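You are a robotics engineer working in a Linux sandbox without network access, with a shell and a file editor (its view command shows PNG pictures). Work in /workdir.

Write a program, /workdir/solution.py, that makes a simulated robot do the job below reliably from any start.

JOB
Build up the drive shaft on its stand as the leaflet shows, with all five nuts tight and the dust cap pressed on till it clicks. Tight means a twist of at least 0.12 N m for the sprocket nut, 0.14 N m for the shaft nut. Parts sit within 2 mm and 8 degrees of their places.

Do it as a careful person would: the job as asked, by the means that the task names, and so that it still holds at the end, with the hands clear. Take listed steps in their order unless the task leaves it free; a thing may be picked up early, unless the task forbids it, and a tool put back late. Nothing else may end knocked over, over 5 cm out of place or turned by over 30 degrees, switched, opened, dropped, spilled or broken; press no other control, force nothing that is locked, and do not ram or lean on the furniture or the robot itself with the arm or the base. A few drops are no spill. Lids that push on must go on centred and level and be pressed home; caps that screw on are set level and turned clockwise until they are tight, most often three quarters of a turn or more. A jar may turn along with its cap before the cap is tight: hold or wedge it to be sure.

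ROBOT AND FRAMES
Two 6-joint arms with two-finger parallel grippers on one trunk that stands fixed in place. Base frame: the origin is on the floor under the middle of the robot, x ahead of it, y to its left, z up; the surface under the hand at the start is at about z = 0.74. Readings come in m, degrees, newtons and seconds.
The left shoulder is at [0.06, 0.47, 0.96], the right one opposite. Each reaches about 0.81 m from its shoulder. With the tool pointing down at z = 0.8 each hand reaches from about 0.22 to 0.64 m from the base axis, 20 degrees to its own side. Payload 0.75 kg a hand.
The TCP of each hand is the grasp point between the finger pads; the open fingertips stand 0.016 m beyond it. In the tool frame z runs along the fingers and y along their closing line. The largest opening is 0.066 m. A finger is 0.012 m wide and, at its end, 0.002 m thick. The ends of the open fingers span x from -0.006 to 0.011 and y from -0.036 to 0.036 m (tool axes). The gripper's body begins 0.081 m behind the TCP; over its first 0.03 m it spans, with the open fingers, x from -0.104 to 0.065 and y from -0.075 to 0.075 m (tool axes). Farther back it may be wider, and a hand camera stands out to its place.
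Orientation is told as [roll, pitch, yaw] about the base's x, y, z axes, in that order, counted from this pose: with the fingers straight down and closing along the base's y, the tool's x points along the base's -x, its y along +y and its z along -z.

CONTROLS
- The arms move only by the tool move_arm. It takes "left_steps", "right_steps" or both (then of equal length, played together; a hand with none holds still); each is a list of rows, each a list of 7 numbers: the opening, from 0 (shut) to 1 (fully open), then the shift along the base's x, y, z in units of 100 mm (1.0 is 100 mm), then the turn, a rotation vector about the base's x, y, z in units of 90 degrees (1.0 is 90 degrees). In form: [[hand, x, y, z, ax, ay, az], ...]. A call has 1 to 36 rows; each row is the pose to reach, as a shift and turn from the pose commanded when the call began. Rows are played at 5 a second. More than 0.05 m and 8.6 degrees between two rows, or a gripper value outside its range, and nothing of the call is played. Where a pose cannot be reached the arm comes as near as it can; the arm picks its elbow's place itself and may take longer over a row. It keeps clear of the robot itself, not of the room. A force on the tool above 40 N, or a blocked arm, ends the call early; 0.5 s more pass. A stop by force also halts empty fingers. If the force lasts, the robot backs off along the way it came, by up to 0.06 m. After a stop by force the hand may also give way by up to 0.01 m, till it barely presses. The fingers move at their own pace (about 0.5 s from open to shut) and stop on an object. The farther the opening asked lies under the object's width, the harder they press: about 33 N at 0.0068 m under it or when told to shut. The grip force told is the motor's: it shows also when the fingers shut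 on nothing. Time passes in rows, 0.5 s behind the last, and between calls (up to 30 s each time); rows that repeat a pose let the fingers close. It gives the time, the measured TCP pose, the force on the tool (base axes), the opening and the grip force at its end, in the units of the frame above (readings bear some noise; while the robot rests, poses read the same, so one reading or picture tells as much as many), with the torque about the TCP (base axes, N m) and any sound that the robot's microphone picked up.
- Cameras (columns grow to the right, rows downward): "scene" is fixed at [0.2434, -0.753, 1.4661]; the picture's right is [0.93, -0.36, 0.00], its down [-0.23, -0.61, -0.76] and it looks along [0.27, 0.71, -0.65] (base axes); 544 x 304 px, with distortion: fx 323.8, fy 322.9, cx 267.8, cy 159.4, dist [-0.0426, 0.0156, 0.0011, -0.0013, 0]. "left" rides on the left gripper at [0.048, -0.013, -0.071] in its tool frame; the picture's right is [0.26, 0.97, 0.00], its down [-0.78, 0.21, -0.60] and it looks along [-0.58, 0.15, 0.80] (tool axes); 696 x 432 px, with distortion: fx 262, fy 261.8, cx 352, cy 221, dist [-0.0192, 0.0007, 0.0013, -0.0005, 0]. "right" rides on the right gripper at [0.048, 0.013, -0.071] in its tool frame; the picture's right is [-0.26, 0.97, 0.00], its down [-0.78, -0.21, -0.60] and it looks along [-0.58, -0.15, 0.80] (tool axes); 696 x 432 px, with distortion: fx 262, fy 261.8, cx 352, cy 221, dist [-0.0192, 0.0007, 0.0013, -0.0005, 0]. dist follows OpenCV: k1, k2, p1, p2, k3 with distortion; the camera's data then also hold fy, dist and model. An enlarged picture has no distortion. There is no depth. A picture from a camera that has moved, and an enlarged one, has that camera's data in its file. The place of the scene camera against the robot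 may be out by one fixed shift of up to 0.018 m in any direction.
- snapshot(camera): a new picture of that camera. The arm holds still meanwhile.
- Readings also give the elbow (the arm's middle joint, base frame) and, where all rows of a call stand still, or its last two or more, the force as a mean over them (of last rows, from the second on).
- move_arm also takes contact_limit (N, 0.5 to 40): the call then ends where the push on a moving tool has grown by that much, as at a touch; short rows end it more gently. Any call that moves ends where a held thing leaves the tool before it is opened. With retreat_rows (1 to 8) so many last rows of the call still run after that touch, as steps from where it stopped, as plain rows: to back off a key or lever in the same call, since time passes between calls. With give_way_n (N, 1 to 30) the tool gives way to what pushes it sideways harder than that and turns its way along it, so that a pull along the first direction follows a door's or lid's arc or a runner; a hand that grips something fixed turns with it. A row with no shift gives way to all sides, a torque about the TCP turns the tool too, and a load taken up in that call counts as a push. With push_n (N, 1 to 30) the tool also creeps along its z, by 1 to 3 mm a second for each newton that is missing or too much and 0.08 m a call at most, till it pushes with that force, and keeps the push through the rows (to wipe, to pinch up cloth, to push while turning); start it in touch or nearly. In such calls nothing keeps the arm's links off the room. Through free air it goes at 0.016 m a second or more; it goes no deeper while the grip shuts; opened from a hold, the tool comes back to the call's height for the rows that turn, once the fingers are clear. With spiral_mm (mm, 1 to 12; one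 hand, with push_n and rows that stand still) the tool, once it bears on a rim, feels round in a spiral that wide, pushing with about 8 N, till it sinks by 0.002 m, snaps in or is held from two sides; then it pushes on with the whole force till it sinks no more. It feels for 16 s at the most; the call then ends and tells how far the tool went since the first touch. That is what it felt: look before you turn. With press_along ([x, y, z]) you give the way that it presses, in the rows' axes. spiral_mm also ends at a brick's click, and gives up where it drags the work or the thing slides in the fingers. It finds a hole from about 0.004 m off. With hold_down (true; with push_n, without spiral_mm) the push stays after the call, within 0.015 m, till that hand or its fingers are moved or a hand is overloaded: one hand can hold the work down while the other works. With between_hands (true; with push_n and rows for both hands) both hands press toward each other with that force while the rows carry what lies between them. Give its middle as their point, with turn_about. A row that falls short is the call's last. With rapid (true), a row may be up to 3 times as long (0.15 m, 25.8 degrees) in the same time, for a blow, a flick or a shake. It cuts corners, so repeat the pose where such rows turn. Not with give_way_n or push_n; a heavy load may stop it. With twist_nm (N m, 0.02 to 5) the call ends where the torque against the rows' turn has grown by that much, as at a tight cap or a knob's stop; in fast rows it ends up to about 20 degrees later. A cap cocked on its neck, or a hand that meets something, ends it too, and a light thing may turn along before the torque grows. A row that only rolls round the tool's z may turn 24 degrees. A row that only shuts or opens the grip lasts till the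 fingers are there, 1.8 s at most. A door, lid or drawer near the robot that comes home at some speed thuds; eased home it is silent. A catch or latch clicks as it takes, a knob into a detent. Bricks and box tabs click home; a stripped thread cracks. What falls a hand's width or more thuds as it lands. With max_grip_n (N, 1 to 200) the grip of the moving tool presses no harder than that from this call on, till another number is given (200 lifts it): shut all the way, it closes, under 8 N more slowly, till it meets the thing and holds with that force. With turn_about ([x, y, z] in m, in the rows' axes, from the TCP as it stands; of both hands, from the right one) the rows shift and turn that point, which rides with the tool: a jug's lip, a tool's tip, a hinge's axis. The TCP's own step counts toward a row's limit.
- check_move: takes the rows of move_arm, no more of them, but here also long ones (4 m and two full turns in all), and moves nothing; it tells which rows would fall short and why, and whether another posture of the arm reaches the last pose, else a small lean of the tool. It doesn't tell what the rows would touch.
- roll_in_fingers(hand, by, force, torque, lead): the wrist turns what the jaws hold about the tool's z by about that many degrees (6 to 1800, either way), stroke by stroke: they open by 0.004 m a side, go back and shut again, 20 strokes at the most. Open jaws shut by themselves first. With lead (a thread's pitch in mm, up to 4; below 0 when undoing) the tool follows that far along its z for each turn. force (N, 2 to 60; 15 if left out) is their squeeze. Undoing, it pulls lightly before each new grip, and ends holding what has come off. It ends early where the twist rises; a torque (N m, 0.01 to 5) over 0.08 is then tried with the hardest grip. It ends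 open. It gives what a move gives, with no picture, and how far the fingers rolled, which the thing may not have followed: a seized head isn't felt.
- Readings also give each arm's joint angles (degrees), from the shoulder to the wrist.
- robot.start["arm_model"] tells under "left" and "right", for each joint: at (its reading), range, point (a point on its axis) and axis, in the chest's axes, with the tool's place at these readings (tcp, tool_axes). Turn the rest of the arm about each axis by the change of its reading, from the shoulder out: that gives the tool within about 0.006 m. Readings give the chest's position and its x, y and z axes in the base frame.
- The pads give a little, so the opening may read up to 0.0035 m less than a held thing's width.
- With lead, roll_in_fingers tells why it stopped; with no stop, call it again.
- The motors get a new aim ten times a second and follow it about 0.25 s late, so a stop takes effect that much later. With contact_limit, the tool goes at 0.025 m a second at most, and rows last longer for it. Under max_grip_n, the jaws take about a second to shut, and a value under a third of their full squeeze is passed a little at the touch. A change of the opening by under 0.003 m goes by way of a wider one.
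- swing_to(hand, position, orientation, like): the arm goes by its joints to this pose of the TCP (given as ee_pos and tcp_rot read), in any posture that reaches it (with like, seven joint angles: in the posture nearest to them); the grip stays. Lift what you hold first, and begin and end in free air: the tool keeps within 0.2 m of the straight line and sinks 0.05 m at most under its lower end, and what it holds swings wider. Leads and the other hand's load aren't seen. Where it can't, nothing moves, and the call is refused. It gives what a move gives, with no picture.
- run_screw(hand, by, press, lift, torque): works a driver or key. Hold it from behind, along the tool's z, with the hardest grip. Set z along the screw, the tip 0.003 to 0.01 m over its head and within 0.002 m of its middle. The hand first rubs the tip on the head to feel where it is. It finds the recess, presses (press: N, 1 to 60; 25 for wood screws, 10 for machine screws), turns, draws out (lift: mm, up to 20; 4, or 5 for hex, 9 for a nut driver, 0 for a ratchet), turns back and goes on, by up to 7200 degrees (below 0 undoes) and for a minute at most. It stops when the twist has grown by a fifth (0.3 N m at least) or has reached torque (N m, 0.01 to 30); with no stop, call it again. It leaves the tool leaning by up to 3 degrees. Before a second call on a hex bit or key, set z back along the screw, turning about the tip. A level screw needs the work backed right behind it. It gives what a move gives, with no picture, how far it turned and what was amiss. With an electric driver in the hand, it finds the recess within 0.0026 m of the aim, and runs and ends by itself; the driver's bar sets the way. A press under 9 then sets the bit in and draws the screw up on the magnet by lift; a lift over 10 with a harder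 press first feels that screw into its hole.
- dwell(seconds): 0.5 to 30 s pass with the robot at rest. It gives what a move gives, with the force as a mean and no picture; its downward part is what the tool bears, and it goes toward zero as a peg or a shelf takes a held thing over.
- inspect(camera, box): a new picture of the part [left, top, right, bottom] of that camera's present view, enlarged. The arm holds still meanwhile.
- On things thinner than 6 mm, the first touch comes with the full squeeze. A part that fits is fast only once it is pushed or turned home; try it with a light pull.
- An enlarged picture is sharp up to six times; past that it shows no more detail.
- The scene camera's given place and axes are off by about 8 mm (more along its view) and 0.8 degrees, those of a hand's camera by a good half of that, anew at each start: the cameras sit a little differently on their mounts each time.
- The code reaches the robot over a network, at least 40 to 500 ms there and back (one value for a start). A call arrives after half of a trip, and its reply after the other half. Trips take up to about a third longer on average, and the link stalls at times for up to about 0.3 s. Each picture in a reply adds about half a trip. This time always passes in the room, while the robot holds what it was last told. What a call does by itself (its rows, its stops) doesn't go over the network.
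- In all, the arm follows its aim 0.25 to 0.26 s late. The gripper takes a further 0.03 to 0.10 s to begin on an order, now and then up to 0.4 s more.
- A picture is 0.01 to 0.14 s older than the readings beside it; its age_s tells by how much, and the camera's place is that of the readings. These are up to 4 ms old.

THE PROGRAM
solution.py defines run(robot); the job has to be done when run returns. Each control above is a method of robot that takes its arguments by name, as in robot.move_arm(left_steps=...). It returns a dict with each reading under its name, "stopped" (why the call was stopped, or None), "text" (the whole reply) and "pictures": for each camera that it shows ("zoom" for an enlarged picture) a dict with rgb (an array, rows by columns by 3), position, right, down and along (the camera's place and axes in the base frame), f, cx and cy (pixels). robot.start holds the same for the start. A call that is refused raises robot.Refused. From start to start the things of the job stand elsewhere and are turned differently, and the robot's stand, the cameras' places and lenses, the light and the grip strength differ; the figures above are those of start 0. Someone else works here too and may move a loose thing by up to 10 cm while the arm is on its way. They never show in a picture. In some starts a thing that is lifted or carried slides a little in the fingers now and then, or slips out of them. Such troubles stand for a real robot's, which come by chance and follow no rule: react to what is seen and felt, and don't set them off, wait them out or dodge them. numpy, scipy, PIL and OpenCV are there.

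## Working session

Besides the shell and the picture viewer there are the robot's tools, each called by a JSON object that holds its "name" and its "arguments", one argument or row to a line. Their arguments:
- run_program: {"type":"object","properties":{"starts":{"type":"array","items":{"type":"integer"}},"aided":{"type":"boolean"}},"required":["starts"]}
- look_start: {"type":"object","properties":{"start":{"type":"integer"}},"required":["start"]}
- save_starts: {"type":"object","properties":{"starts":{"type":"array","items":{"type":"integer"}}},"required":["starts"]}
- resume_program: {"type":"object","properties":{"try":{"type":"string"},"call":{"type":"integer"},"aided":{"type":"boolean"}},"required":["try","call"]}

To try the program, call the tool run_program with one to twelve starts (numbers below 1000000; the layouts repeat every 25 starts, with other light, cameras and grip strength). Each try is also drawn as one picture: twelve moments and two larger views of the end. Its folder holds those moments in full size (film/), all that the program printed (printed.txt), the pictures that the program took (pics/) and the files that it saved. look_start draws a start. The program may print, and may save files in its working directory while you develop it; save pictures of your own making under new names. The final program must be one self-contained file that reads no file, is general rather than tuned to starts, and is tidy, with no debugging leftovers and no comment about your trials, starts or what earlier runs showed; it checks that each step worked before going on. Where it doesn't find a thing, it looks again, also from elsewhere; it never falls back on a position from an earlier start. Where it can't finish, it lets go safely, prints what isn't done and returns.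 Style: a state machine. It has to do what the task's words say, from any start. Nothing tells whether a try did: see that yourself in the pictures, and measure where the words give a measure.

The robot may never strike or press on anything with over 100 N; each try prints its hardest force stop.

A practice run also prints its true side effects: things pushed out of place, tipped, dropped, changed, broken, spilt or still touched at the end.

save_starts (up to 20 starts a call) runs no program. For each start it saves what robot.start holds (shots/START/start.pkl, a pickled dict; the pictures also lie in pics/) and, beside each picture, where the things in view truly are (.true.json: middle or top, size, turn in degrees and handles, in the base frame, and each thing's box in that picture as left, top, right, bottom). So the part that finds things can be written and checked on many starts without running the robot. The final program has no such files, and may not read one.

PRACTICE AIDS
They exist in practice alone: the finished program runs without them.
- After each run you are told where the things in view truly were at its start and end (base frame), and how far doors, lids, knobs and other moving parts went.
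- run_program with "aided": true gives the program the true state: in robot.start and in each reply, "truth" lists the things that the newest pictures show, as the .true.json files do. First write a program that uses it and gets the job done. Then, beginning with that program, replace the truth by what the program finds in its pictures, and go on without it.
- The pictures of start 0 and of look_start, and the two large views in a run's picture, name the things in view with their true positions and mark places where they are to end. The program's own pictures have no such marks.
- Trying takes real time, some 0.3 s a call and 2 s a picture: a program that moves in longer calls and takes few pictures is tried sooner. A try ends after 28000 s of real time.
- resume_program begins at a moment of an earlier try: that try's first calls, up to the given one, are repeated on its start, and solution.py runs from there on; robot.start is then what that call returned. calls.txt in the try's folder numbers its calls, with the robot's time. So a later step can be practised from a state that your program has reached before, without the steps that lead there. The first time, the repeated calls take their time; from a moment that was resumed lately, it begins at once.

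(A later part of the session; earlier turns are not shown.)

```bash
cd /workdir && wc -l src/* && cat src/j_plan.py
```

```text
   103 src/a_geom.py
   174 src/b_model.py
   137 src/c_parts.py
   234 src/d_fit.py
   110 src/e_kin.py
   288 src/f_arm.py
    89 src/g_stand.py
   151 src/h_space.py
   181 src/i_cell.py
   352 src/j_plan.py
    59 src/l_survey.py
   223 src/m_find.py
   114 src/n_hands.py
   223 src/o_mount.py
   143 src/p_screw.py
   256 src/z_job.py
  2837 total


# ----------------------------------------------------------------------------
# Choosing how to take a part and how to put it in its place
# ----------------------------------------------------------------------------

SHAFT_TIP, STUD_TOP, STUD_CIRCLE = 175.1 * MM, 153 * MM, 38 * MM
SHOULDER, MOUTHS = 154, {DISC: 74, SPROCKET_NUT: 153, WASHER: 175.1, SHAFT_NUT: 175.1, CAP: 166.5}
THREADS = {SPROCKET_NUT: 1.25 * MM, SHAFT_NUT: 1.75 * MM}
TURNS, FIRST_TURN = 6.0, 40 * DEG
APPROACH, HOVER = 35 * MM, 20 * MM
DETOUR = 2.0
NO_PLAN = (math.inf, None, None, None)
OVER = pose(turn([math.pi, 0, 0]))


@functools.lru_cache(maxsize=20000)
def grip_pose(floor, azimuth, lean):
    """The hand's pose in a part's frame: the pads lie along the part's wall and end just above floor."""
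    sine = math.sin(lean)
    T = hand_pose([0, 0, 0], azimuth, lean) @ pose(None, [-2.2 * MM * sine, 0, 3 * MM * sine ** 8])
    return shifted(T, (floor + 1.3 * MM + 5 * MM * abs(sine) - T[2, 3]) * UP)


def drawn_back(T, by=APPROACH):
    """The hand raised within the plane between its fingers."""
    return shifted(T, by * unit(UP - T[:3, 1] * T[2, 1]))


def withdrawn(T, by=APPROACH):
    return shifted(T, by * unit(UP - 2 * T[:3, 2]))


def turned_over(kind, T):
    return T @ shifted(OVER, kind.height * UP)


def strain(q):
    """How awkward a posture is: a stretched elbow, a straight wrist or joints near their stops."""
    return (max(0, 58 * DEG - q[2]) / (20 * DEG)) ** 2 + (max(0, 35 * DEG - q[4]) / (15 * DEG)) ** 2 \
        + (max(0, q[1] - 63 * DEG) / (5 * DEG)) ** 2 + (q[3] / (135 * DEG)) ** 4 + (q[5] / (155 * DEG)) ** 4


def strain_along(arm, poses, lenient=False):
    """The worst strain over poses that the arm passes in one go; infinite if it cannot."""
    joints = []
    for T in poses:
        joints.append(arm.model.easy_joints(T, lenient))
        if joints[-1] is None or np.abs(joints[-1] - joints[max(len(joints) - 2, 0)]).max() > 50 * DEG:
            return math.inf
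    return max(strain(q) for q in joints)


def crowding(space, arm, T, gaps, lenient=False):
    """A cost for how near the hand at T comes to things; infinite if it comes too near."""
    slack = 1.5 * MM * lenient
    tips = space.clearance(carry(T, np.vstack([fingers_skin(gap) for gap in gaps])), 4 * MM)
    q = arm.model.joints_for(T) if tips > 0.7 * MM - slack else None
    rest = 0 if q is None else space.room(arm, q, gaps[0], enough=20 * MM)[1]
    if rest < 4 * MM - slack:
        return math.inf
    return 0.6 * (1 - rest / (20 * MM)) + 1.5 * max(0, 1 - rest / (9 * MM)) + 2 * max(0, 1 - tips / (1.25 * MM))


def cheapest(options, cost_of, patience):
    """The best of the options (bound, item), whose true cost is bound + cost_of(item), as (cost, item)."""
    best = (math.inf, None)
    for bound, item in sorted(options, key=lambda option: option[0])[:patience]:
        if bound >= best[0]:
            break
        best = min(best, (bound + cost_of(item), item), key=lambda option: option[0])
    return best


class Take:
    """One way to take a part: the hand goes to approach in the part's frame, and then holds it with grip.

    The two differ where the part is thought of upside down, or where the closing fingers swing it round.
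    """

    def __init__(self, arm, part, frame, grip, width, spare):
        self.arm, self.part, self.approach, self.grip, self.width = arm, part, frame @ grip, grip, width
        self.gaps = (width + 2 * spare, width + 5 * MM)
        self.lean = math.atan2(-grip[2, 0], -grip[2, 2])

    @property
    def hand(self):
        return self.part.T @ self.approach

    def crowding(self, space, lenient=False):
        cost = 0.0
        for by in (0, 8 * MM, 20 * MM, APPROACH):
            if cost < math.inf:
                cost = max(cost, crowding(space, self.arm, drawn_back(self.hand, by), self.gaps, lenient))
        return cost


def takes(cell, part, leans, skews=(0,), lenient=False):
    """The ways to take a part that the arms can reach, with these leans against its axis: (cost, take).

    With a skew the fingers meet the part askew by that angle, and swing it round as they close.
    """
    kind, found = part.kind, []
    ends = [T for T in (part.T, turned_over(kind, part.T))[:1 + kind.reversible] if T[2, 2] > -0.4] or [part.T]
    for end, skew, azimuth in itertools.product(ends, np.array(skews) * DEG, np.arange(0, 360, 5 if lenient else 10) * DEG):
        T = turned_about(end, part.centre, skew * (UP if part.lying else end[:3, :3] @ along(azimuth)))
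        width = (kind.width_at(azimuth) + 10 * MM * math.sin(abs(skew))) / math.cos(skew)
        lifts = kind.lifts + (0 if part.lying else kind.width / 2 * math.sin(abs(skew)))
        for lean in np.array(leans) * DEG:
            hand = T @ grip_pose(kind.floor, azimuth, lean)
            for arm in cell.arms.values() if hand[2, 2] < -0.55 and abs(hand[2, 1]) < 0.65 else ():
                cost = strain_along(arm, [hand, drawn_back(hand)], lenient)
                if cost < math.inf:
                    cost += 2 * hand[2, 1] ** 2 + math.sin(lean) ** 6 + 1.5 * (hand[2, 0] > 0) + 6 * (width / kind.width - 1)
                    cost += 2 * sum(norm(difference(hand, other)[3:]) < 16 * DEG for other in part.shunned)
                    overlap = kind.height - kind.floor - (1.3 + 3.9 * abs(math.sin(lean))) * MM
                    found += [(cost + lift / (4 * MM) + 8 * max(0, 1 - (overlap - lift) / (3 * MM)) + (spare < 5 * MM),
                               Take(arm, part, inv(part.T) @ T, grip_pose(kind.floor + lift, azimuth, lean), width, spare))
                              for lift in lifts for spare in (5.5 * MM, 3 * MM)]
    return found


def hub_under(cell, kind):
    """The hub on whose turn the place of such a part depends, if there is one."""
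    return cell.mounted(DISC_HUB if kind is DISC else SPROCKET_HUB)


class Seat:
    """Where a step of the leaflet puts its part, and the best ways to get it there.

    T is the part's pose when it is let go, final the height at which it ends. The part goes over a
    tip that is rise higher than T, and is closely guided from mouth above T on.
    """

    def __init__(self, cell, kind, height, stud=None, lenient=False):
        self.kind, self.final, self.lenient = kind, MAT_TOP + height * MM, lenient
        self.T = shifted(cell.stand.T, (height * MM + TURNS * THREADS.get(kind, 0)) * UP)
        self.hub = hub_under(cell, kind)
        if self.hub:
            self.T = self.T @ pose(turn_z(wrap(heading(self.hub.T[:, 0]) - heading(self.T[:, 0]), math.pi)))
        if stud is not None:
            self.T = self.T @ pose(None, STUD_CIRCLE * along(stud * DEG))
        self.rise = MAT_TOP + (SHAFT_TIP if stud is None else STUD_TOP) - self.T[2, 3]
        self.mouth = MAT_TOP + MOUTHS.get(kind, SHOULDER) * MM - self.T[2, 3]
        self.twist = FIRST_TURN * (kind in THREADS)
        self.drops = np.array([0] if kind in THREADS or kind is CAP else [0, 1.5, 3, 4.5, 8, 13, 20, 28]) * MM
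        self.keyed = bool(kind.period) and not kind.hexagonal
        self.space, self.known = cell.space(), {}

    def best(self, arm, grip):
        """The cost of mounting with this grip, the part's pose, and how far above it the part is let go."""
        azimuth = heading(grip[:, 1]) - math.pi / 2
        period = self.kind.period if self.keyed else 10 * DEG
        offset = wrap(azimuth, period) if self.keyed else 0.0
        key = (arm.hand, round(offset / DEG), *(grip[2] * [100, 100, 100, 2000]).round())
            facings = offset + np.arange(-math.pi, math.pi - 0.01, period)
            self.known[key] = min(((*self.judge(arm, self.T @ pose(turn_z(facing - azimuth)) @ grip), facing)
                                   for facing in facings), key=lambda option: option[0])
        cost, drop, facing = self.known[key]
        return cost, self.T @ pose(turn_z(facing - azimuth)), drop

    def judge(self, arm, hand):
        """The cost of mounting with the hand ending at this pose, and how far above it the part is let go."""
        ends = [turned_about(hand, self.T[:3, 3], -angle * UP) for angle in np.unique(np.linspace(0, self.twist, 4))]
        way = [shifted(hand, share * (self.rise + HOVER) * UP) for share in (1, 0.67, 0.33)]
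        gaps = (self.kind.width + 8 * MM, self.kind.width)
        for lenient in (False, True)[:1 + self.lenient]:
            cost = strain_along(arm, way + ends + [withdrawn(ends[-1], 0.6 * APPROACH)], lenient) + 4 * (hand[2, 0] > 0)
            for drop in self.drops[self.drops < 0.4 * self.rise] if cost < math.inf else ():
                near = max(crowding(self.space, arm, shifted(T, drop * UP), gaps, lenient) for T in ends)
                if near < math.inf:
                    return cost + near + drop / (10 * MM) + 3 * lenient, drop
        return math.inf, 0.0


def direct_plan(cell, part, seat):
    """The best way to take a part from where it is straight to its seat: (cost, take)."""
    space = cell.space()
    options = [(cost + seat.best(take.arm, take.grip)[0], take) for cost, take in takes(cell, part, range(-50, 51, 5))]
    return cheapest(options, lambda take: take.crowding(space), 400)


def usable_takes(cell, part, space, count=6, lenient=False):
    """Ways to take a part at all: the best few of each arm that differ in their lean, as (cost, take)."""
    upright = part.T[2, 2] > 0.4 or part.kind.reversible and not part.lying
    leans = np.arange(-80, 81, 2.5 if lenient else 5) if upright else range(-180, 180, 5)
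    skews = (0, -14, 14, -28, 28) if part.lying else (0, -7, 7, -14, 14) if lenient else (0,)
    options, chosen = takes(cell, part, leans, skews, lenient), []
    for arm in cell.arms.values():
        mine = [option for option in options if option[1].arm is arm]
        for _ in range(count):
            cost, take = cheapest(mine, lambda take: take.crowding(space, lenient), 4000 if lenient else 1500)
            if take is None:
                break
            chosen.append((cost, take))
            mine = [option for option in mine if abs(option[1].lean - take.lean) > 12 * DEG]
    return sorted(chosen, key=lambda option: option[0])


def free_spots(cell, part, giver, seat):
    """Places on the mat with room for the part, handy for the giving arm and one that reaches the seat."""
    things = [each for each in cell.parts if each is not part and not each.mounted]
    taker = min(SIDES, key=lambda hand: norm(seat.T[:3, 3] - shoulder(hand)))
    spots, chosen, radius = [], [], part.kind.radius
    for x, y in itertools.product(np.arange(-0.2, 0.06, 0.01), np.arange(-0.32, 0.33, 0.01)):
        spot, beside = carry(cell.board, [x, y, 0]), np.abs(carry(inv(cell.stand.T) @ cell.board, [x, y, 0]))
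        room = min([max(beside[0] - 0.06, beside[1] - 0.075)]
                   + [norm((each.centre - spot)[:2]) - each.kind.radius for each in things]) - radius
        if room > 0.012 and board_edge(x, y)[0] < -0.008 - 0.7 * radius:
            reach = [norm((spot - shoulder(hand))[:2]) for hand in (giver.hand, taker)]
            spots.append((sum((abs(each - 0.54) / 0.07) ** 2 for each in reach) + max(0, 0.05 - room) / 0.012, spot))
    for cost, spot in sorted(spots, key=lambda each: each[0]):
        if len(chosen) < 10 and all(norm(spot - other) > 0.035 for _, other in chosen):
            chosen.append((0.25 * cost, spot))
    return chosen


def set_downs(kind, grip, lying):
    """How a part held with this grip can be put down at the origin: cost, its pose when let go, its pose at rest."""
    def grounded(R):
        return pose(R, -R @ kind.middle[:3, 3] * [1, 1, 0] - (kind.skin @ R[2]).min() * UP)

    hinge = unit(grip[:3, 1] * [1, 1, 0])
    rests = [turn(side * math.pi / 2 * hinge) for side in (-1, 1)] if lying else [np.eye(3)]
    tilts = (0, 10, -10, 16, -16) if kind.tall else (0, 10, -10, 20, -20, 28, -28)
    return [((tilt / 13) ** 2, grounded(turn(tilt * DEG * hinge) @ R), grounded(R)) for R in rests for tilt in tilts]


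def stagings(space, take, spot, lying):
    """The best way to put the part down at a spot with this take: (cost, (pose when let go, pose at rest))."""
    options = []
    for cost, loose, rest in set_downs(take.part.kind, take.grip, lying):
        for spin in np.arange(0, 360, 15) * DEG if (loose @ take.grip)[2, 2] < -0.55 else ():
            place = pose(turn_z(spin), spot)
            hand = place @ loose @ take.grip
            options.append((cost + strain_along(take.arm, [hand, drawn_back(hand)]), (place @ loose, place @ rest)))
    for _ in range(3):
        cost, poses = cheapest(options, lambda poses: crowding(space, take.arm, poses[0] @ take.grip, take.gaps), 60)
        if poses is None:
            return
        yield cost, poses
        options = [each for each in options if norm(difference(each[1][1], poses[1])[3:]) > 25 * DEG]


def staged_plan(cell, part, seat, may_lie=True, lenient=False):
    """A way to put a part down on the mat so that it can go on from there: (cost, take, let go, at rest)."""
    usable, was, beside = usable_takes(cell, part, cell.space(), 6, lenient), part.T, cell.space(without=part)
    spots = {arm: free_spots(cell, part, arm, seat) for arm in cell.arms.values()}
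    best = NO_PLAN
    for lying in (False, True)[:1 + (may_lie and part.kind.tall and was[2, 2] < 0.4)]:
        options = [(cost + more + effort, take, poses) for cost, take in usable for more, spot in spots[take.arm]
                   for effort, poses in stagings(beside, take, spot, lying)]
        tried = []
        for cost, take, (loose, rest) in sorted(options, key=lambda option: option[0]):
            if cost + DETOUR + 1.5 > best[0] or len(tried) >= (5 if best[1] else 24):
                break
            if all(norm(difference(rest, T) * np.r_[[1.0] * 3, [0.03 * (lying or bool(part.kind.period))] * 3]) > 0.01
                   for T in tried):
                tried.append(rest)
                part.T = rest
                onward = direct_plan(cell, part, seat)[0]
                if lying and onward > 6:
                    onward = min(onward, staged_plan(cell, part, seat, False)[0])
                part.T = was
                best = min(best, (cost + DETOUR + onward, take, loose, rest), key=lambda plan: plan[0])
        if best[0] < 9:
            break
    return best if best[1] or lenient or not may_lie else staged_plan(cell, part, seat, lenient=True)


def moving_aside(cell, part):
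    """A plan that puts a part which is needed later on a handy place."""
    return staged_plan(cell, part, Seat(cell, *next(step for step in LEAFLET if step[0] is part.kind)))


def shadowed(cell, part):
    """Whether the finished shaft would keep the hands from a loose part."""
    stack = [each for kind, height, *stud in LEAFLET if not stud
             for each in obstacles_of(kind.shape, shifted(cell.stand.T, height * MM * UP))]
    return norm(part.centre - cell.stand.point(0)) < 0.22 and not any(
        cost < 4 for cost, _ in usable_takes(cell, part, Space(cell.fixtures() + stack), 1))


def plan_step(cell, seat):
    """What to take next: (cost, take, and the part's poses on the mat if it is to be put down there).

    That is mostly the seat's own part; it is another one if that is in the way, or would soon be out of reach.
    """
    loose = [part for part in cell.parts if not part.mounted]
    parts = [part for part in loose if part.kind is seat.kind]
    for part in loose if seat.kind.wide else ():
        if part not in parts and not part.vetted:
            part.vetted = not shadowed(cell, part)
            plan = NO_PLAN if part.vetted else moving_aside(cell, part)
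            if plan[1]:
                return plan
    best = (*min((direct_plan(cell, part, seat) for part in parts), key=lambda plan: plan[0]), None, None)
    for part in parts:
        if best[0] > DETOUR + 2.5 and best[2] is None:
            best = min(best, staged_plan(cell, part, seat), key=lambda plan: plan[0])
    for part, other in itertools.product(parts, loose):
        if best[1] is None and other is not part and norm(other.centre - part.centre) < 0.16 \
                and usable_takes(cell, part, cell.space(without=other), 1):
            best = moving_aside(cell, other)
    return best


class Strokes:
    """How a hand turns a nut: the azimuth where a stroke begins, the stroke's span and the hand's lean.

    The fingers go no lower than to a nut at the height lowest, and reach past its axis by ahead.
    On their way back they rise by hop, if they would else pass close over the shaft's tip.
    """

    def __init__(self, arm, kind, axis, azimuth, span, lean, lowest, ahead, hop=0.0):
        self.arm, self.kind, self.axis, self.azimuth, self.span = arm, kind, axis, azimuth, span
        self.lean, self.lowest, self.ahead, self.hop = lean, lowest, ahead, hop

    def hand(self, turned, height):
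        """The hand's pose so far into a stroke, on a nut at this height."""
        nut = pose(None, [*self.axis[:2], max(height, self.lowest)] + self.ahead * along(self.azimuth - turned))
        return nut @ grip_pose(self.kind.floor, self.azimuth - turned, self.lean)


def plan_strokes(cell, nut, final):
    """The easiest strokes that take a nut down to its final height, with room where a finger could get hooked."""
    kind, space, best = nut.kind, cell.space(without=nut), (math.inf, None)
    pegs = [part for part in cell.at_rest(nut) if part.mounted and part.kind in THREADS]
    pegs = Space(obstacles_of(SHAFT, cell.stand.T) + [each for part in pegs for each in obstacles_of(part.kind.shape, part.T)])
    gaps, step = (kind.width + 12 * MM, kind.width), 5 * DEG
    fingers = np.vstack([fingers_skin(gap) for gap in gaps])
    holds = [(1.0, 4, 2), (1.3, 4, 5), (1.8, 6, 5), (2.6, 8, 5)] if kind.tall else [(0.0, 0, 2), (0.8, 2, 2)]
    for (least, lift, ahead), arm, lean in itertools.product(holds, cell.arms.values(), (20, 25, 30, 35, 39, 42, 45, 50)):
        least += (lean / 45) ** 4
        if least > best[0]:
            continue
        first, hold = heading(nut.centre - shoulder(arm.hand)) + 90 * DEG, (lean * DEG, final + lift * MM, ahead * MM)
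        whole, costs, rooms = Strokes(arm, kind, nut.centre, first, math.pi, *hold), [], []
        for turned in np.arange(37) * step:
            low, high = whole.hand(turned, final), whole.hand(turned, nut.T[2, 3])
            cost = strain_along(arm, [low, high])
            rooms.append(pegs.clearance(carry(low, fingers), 6 * MM) if cost < math.inf else 0.0)
            costs.append(cost + crowding(space, arm, low, gaps) + 4 * (1 - rooms[-1] / (6 * MM)) if cost < math.inf else cost)
        for span, extra in ((120 * DEG, 0.0), (60 * DEG, 1.0)):
            count = round(span / step) + 1
            for k in range(len(costs) - count + 1):
                cost = least + extra + max(costs[k:k + count])
                if cost < best[0]:
                    hop = 9 * MM * (min(rooms[k + 1:k + count - 1]) < 5.5 * MM)
                    best = (cost, Strokes(arm, kind, nut.centre, first - k * step, span, *hold, hop))
    return best
```

```bash
cd /workdir && cat src/p_screw.py && cat src/e_kin.py
```

```text
# ----------------------------------------------------------------------------
# Running a nut down. It is tight when, twice in a row, it resists the jaws
# ----------------------------------------------------------------------------

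WRENCH_SQUEEZE, WEDGED, DOWN = 24.0, 1.0 * MM, 1.5 * MM
RISING, TIGHT, STIFF = 0.08, 0.18, 0.25


class Wrench:
    """A hand that turns one nut stroke by stroke."""

    def __init__(self, cell, nut, final):
        self.cell, self.nut, self.final, self.pitch = cell, nut, final, THREADS[nut.kind]
        self.strokes = plan_strokes(cell, nut, final)[1]
        if self.strokes is None:
            raise Trouble(f"no arm can turn the {nut.kind.name}")
        self.arm, self.span = self.strokes.arm, self.strokes.span
        self.wide = nut.kind.width + 12 * MM
        self.shut = nut.kind.width - 6.8 * MM * WRENCH_SQUEEZE / self.arm.strength
        self.at, self.frictions, self.twists = self.span / 2, [], [0.0]
        note("wrench", self.arm.hand, self.strokes.lean / DEG, self.span / DEG, (self.strokes.lowest - final) * 1e3, self.strokes.ahead * 1e3, self.shut * 1e3, self.strokes.hop * 1e3)  # dev

    def hand(self, turned):
        return self.strokes.hand(turned, self.nut.T[2, 3])

    def turns_left(self):
        return (self.nut.T[2, 3] - self.final) / self.pitch

    def come_near(self):
        self.cell.travel(self.arm, withdrawn(self.hand(self.at), 0.6 * APPROACH), self.wide)
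        self.look()
        if not self.arm.descend(self.hand(self.at)):
            raise Trouble(f"the jaws do not get down beside the {self.nut.kind.name}")

    def look(self):
        self.arm.set_gap(self.wide)
        measure_mounted(self.cell, self.arm, self.nut, (-2, 2, -4, 4))
        self.strokes.axis = self.nut.centre

    def square(self):
        """How far into a stroke the jaws are square to the nut's flats."""
        return (self.strokes.azimuth - heading(self.nut.T[:, 0]) - 30 * DEG + 4 * DEG) % (60 * DEG) - 4 * DEG

    def swing_back(self, to):
        """Opens the jaws, takes them back along the stroke and sees to it that they stand true there."""
        arm, turns = self.arm, self.at + (to - self.at) * eased(abs(to - self.at) / (20 * DEG))
        way = [self.hand(turned) for turned in turns]
        if self.strokes.hop and abs(to - self.at) > 5 * DEG:
            height = max(self.strokes.lowest + self.strokes.hop, self.nut.T[2, 3])
            way = [self.strokes.hand(turned, height) for turned in (self.at, self.at, *turns)] + way[-1:]
        arm.follow([arm.joints_for(T) for T in way], False, gap=self.wide, rapid=True)
        self.at = to
        note("back", to / DEG, difference(arm.T, self.hand(to)) * U)  # dev
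        if norm((arm.T - self.hand(to))[:3, 3]) > 10 * MM:
            raise Trouble(f"a finger has caught beside the {self.nut.kind.name}")
        arm.learn()
        arm.settle(self.hand(to), (1.8, 2.5, 1.5), 1.2 * DEG)

    def swing_on(self, to, rapid=False):
        """Turns the nut; in a rapid stroke the jaws close first."""
        path = []
        for turned in self.at + (to - self.at) * eased((to - self.at) / ((24 if rapid else 12) * DEG)):
            sunk = min(self.pitch * (turned - self.at) / (2 * math.pi), max(self.nut.T[2, 3] - self.final, 0))
            self.nut.T = shifted(self.nut.T, -sunk * UP) @ pose(turn_z(self.at - turned))
            self.at = turned
            path.append(self.arm.joints_for(self.hand(turned)))
        self.arm.follow(path, False, gap=self.shut if rapid else None, rapid=rapid)

    def on_nut(self):
        return self.nut.kind.width - 2.2 * MM < self.arm.gap < self.nut.kind.width_at(0.0) + WEDGED

    def spin_down(self, turns):
        """Quick strokes, for no more than so many turns and while the jaws meet the nut squarely."""
        arm, left, start = self.arm, 2 * math.pi * turns, self.square()
        while left >= self.span - start:
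            self.swing_back(start)
            self.swing_on(self.span, rapid=True)
            note("spin", left / DEG, arm.gap * 1e3, arm.squeeze, arm.torque[2], difference(arm.T, self.hand(self.at))[:3] * 1e3)  # dev
            if not self.on_nut() or arm.gap > self.nut.kind.width + WEDGED:
                return
            self.frictions.append((self.at, arm.torque[2]))
            left, start = left - (self.span - start), 0.0

    def twist(self):
        """The torque on the nut: what is read beyond the joints' friction, which earlier strokes have shown."""
        turned, torques = np.array(self.frictions).T
        here = torques[np.abs(turned - self.at) < 8 * DEG]
        return self.arm.torque[2] - max(np.median(torques), here.min() if len(here) else 0.0)

    def tighten(self):
        """Short steps for about a turn, while the jaws meet the nut squarely; tells whether it resisted them."""
        arm, turned, start, widest = self.arm, 0.0, self.square(), math.inf
        while turned < 2 * math.pi:
            self.swing_back(start)
            arm.set_gap(self.shut)
            note("grip", start / DEG, arm.gap * 1e3, arm.squeeze, arm.torque[2], difference(arm.T, self.hand(self.at))[:3] * 1e3)  # dev
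            if not self.on_nut() or arm.gap > widest:
                break
            least, widest, readings = arm.gap, min(widest, arm.gap + 0.7 * MM), []
            self.frictions.append((-math.pi, max(-arm.torque[2], 0.05)))
            while self.at < self.span - DEG:
                step = (6 if self.nut.resisted or self.twists[-1] > RISING else 15) * DEG
                self.swing_on(self.at + step if self.at + 1.3 * step < self.span else self.span)
                self.twists.append(self.twist())
                note("step", self.at / DEG, arm.gap * 1e3, arm.squeeze, arm.torque[2], self.twists[-1], difference(arm.T, self.hand(self.at))[:3] * 1e3)  # dev
                if self.twists[-1] > STIFF or arm.gap > least + WEDGED or not self.on_nut():
                    return True
                if turned + self.at - start > 35 * DEG:
                    self.nut.resisted.clear()
                least = min(least, arm.gap)
                readings.append((self.at, arm.torque[2]))
            self.frictions += readings
            turned, start = turned + self.span - start, 0.0
        return False


def screw_down(cell, nut, final):
    """Runs a started nut down and makes it tight."""
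    wrench = Wrench(cell, nut, final)
    wrench.come_near()
    counted = wrench.turns_left()
    for _ in range(16):
        if nut.T[2, 3] > final + DOWN:
            nut.resisted.clear()
        if len(nut.resisted) >= (2 if max(nut.resisted, default=0) > TIGHT else 4):
            return back_off(wrench.arm)
        seen = wrench.turns_left()
        left = seen if seen > counted + 1 else min(seen, counted)
        if left > 1.05 and not nut.resisted:
            wrench.spin_down(min(left - 0.6, 3.05))
        else:
            try:
                if wrench.tighten():
                    nut.resisted.append(max(wrench.twists[-4:]))
            except Stopped:
                nut.resisted.append(max(wrench.twists[-4:]))
                raise
        counted = wrench.turns_left() - seen + left
        wrench.look()
        note("round", np.array(nut.resisted) * 100, seen, counted, wrench.turns_left())  # dev
    raise Trouble(f"the {nut.kind.name} does not get tight")


# ----------------------------------------------------------------------------
# Arm kinematics. A hand's frame lies between its fingertips, with the tool's axes
# ----------------------------------------------------------------------------

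SIDES = {"left": 1, "right": -1}
UPPER_ARM, FOREARM, WRIST, ELBOW_SET = 0.3059, 0.3, 0.1997, 11.25 * DEG
LOWEST = np.array([-175, -104, 13, -175, -105, -175]) * DEG
HIGHEST = np.array([175, 70, 178, 175, 126, 175]) * DEG
EASY_LOWEST = np.array([-160, -90, 24, -160, 14, -170]) * DEG
EASY_HIGHEST = np.array([160, 68.5, 150, 160, 118, 170]) * DEG
TCP_TO_HAND = pose(None, [0.0034, 0, 0.018])
TOOL_DOWN = np.diag([-1.0, 1.0, -1.0])


def shoulder(hand):
    return np.array([0.06, 0.47 * SIDES[hand], 0.96])


def turn_y(angle):
    return turn([0, angle, 0])


def chain(hand, q):
    """The hand's pose at these joint angles, and a point on each joint's axis with its direction."""
    waist = turn_z(q[0])
    forearm = waist @ turn_y(q[1] + q[2])
    rolled = forearm @ turn_z(q[3])
    R = rolled @ turn_y(q[4]) @ turn_z(q[5])
    base = shoulder(hand)
    elbow = base + UPPER_ARM * (waist @ turn_y(q[1] + ELBOW_SET))[:, 2]
    wrist = elbow + FOREARM * forearm[:, 2]
    points = np.array([base, base, elbow, wrist, wrist, wrist])
    axes = np.array([UP, waist[:, 1], waist[:, 1], forearm[:, 2], rolled[:, 1], R[:, 2]])
    return pose(R, wrist + WRIST * R[:, 2]) @ TCP_TO_HAND, points, axes


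def jacobian(hand, q):
    T, points, axes = chain(hand, q)
    return np.vstack([np.cross(axes, T[:3, 3] - points).T, axes.T])


def solve_joints(hand, T):
    """Joint angles that put the hand at T with the wrist bent forward; None where there are none."""
    T = T @ inv(TCP_TO_HAND)
    wrist = T[:3, 3] - WRIST * T[:3, 2] - shoulder(hand)
    bend = (wrist @ wrist - UPPER_ARM ** 2 - FOREARM ** 2) / (2 * UPPER_ARM * FOREARM)
    if abs(bend) >= 1:
        return None
    bend = math.acos(bend)
    lean = math.atan2(norm(wrist[:2]), wrist[2])
    lean -= math.atan2(FOREARM * math.sin(bend), UPPER_ARM + FOREARM * math.cos(bend))
    R = (turn_z(heading(wrist)) @ turn_y(lean + bend)).T @ T[:3, :3]
    q = np.array([heading(wrist), lean - ELBOW_SET, bend + ELBOW_SET,
                  heading(R[:2, 2]), math.acos(min(R[2, 2], 1)), heading(R[2, :2] * [-1, 1])])
    return q if (q > LOWEST).all() and (q < HIGHEST).all() else None


def read_joints(reply, hand):
    side = -SIDES[hand]
    return np.delete(reply[hand + "_joint angles"], 2) * DEG * [side, 1, 1, side, 1, side]


def read_hand(reply, hand):
    R = Rotation.from_euler("xyz", reply[hand + "_tcp_rot"], degrees=True).as_matrix()
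    return pose(R @ TOOL_DOWN, reply[hand + "_ee_pos"]) @ TCP_TO_HAND


def read_camera(picture):
    u, _, v = np.linalg.svd(np.array([picture["right"], picture["down"], picture["along"]], float).T)
    return pose(u @ v, picture["position"])


def nominal_mount(hand):
    """The pose of the hand's camera in the hand's frame, as the robot tells it."""
    side = SIDES[hand]
    right, ahead = np.array([0.256 * side, 0.9667, 0]), np.array([-0.577, 0.1527 * side, 0.8024])
    return inv(TCP_TO_HAND) @ read_camera({"position": [0.048, -0.0129 * side, -0.0704],
                                           "right": right, "down": np.cross(ahead, right), "along": ahead})


class ArmModel:
    """Where a hand truly is at given readings: errors of the joints' zeros, the base and the tool."""

    SPREAD = np.r_[np.array([1.5, 1.0, 1.0, 3.5, 1.7, 4.0]) * DEG,
                   [2 * MM] * 3, [0.2 * DEG] * 3, [1.5 * MM] * 3, [0.35 * DEG] * 3]

    def __init__(self, hand, errors=np.zeros(18)):
        self.hand, self.errors, self.zeros = hand, errors, errors[:6]
        self.base = shifted(turned_about(np.eye(4), shoulder(hand), errors[9:12]), errors[6:9])
        self.tool = nudged(np.eye(4), errors[12:])

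    def hand_at(self, q):
        return self.base @ chain(self.hand, q + self.zeros)[0] @ self.tool

    def joints_for(self, T):
        q = solve_joints(self.hand, inv(self.base) @ T @ inv(self.tool))
        return None if q is None else q - self.zeros

    def easy_joints(self, T, lenient=False):
        """Joint angles for T that keep away from the stretched elbow, the straight wrist and the stops.

        The elbow also has to stay over the robot's deck, for a wall may stand right beside it.
        """
        q, more = self.joints_for(T), 3.5 * DEG * lenient
        if q is None or (q < EASY_LOWEST - more).any() or (q > EASY_HIGHEST + more).any():
            return None
        elbow = UPPER_ARM * math.sin(q[1] + ELBOW_SET) * along(q[0])
        return q if elbow[0] > -0.075 - more / 4 and elbow[1] * SIDES[self.hand] < 0.035 + more / 4 else None
```

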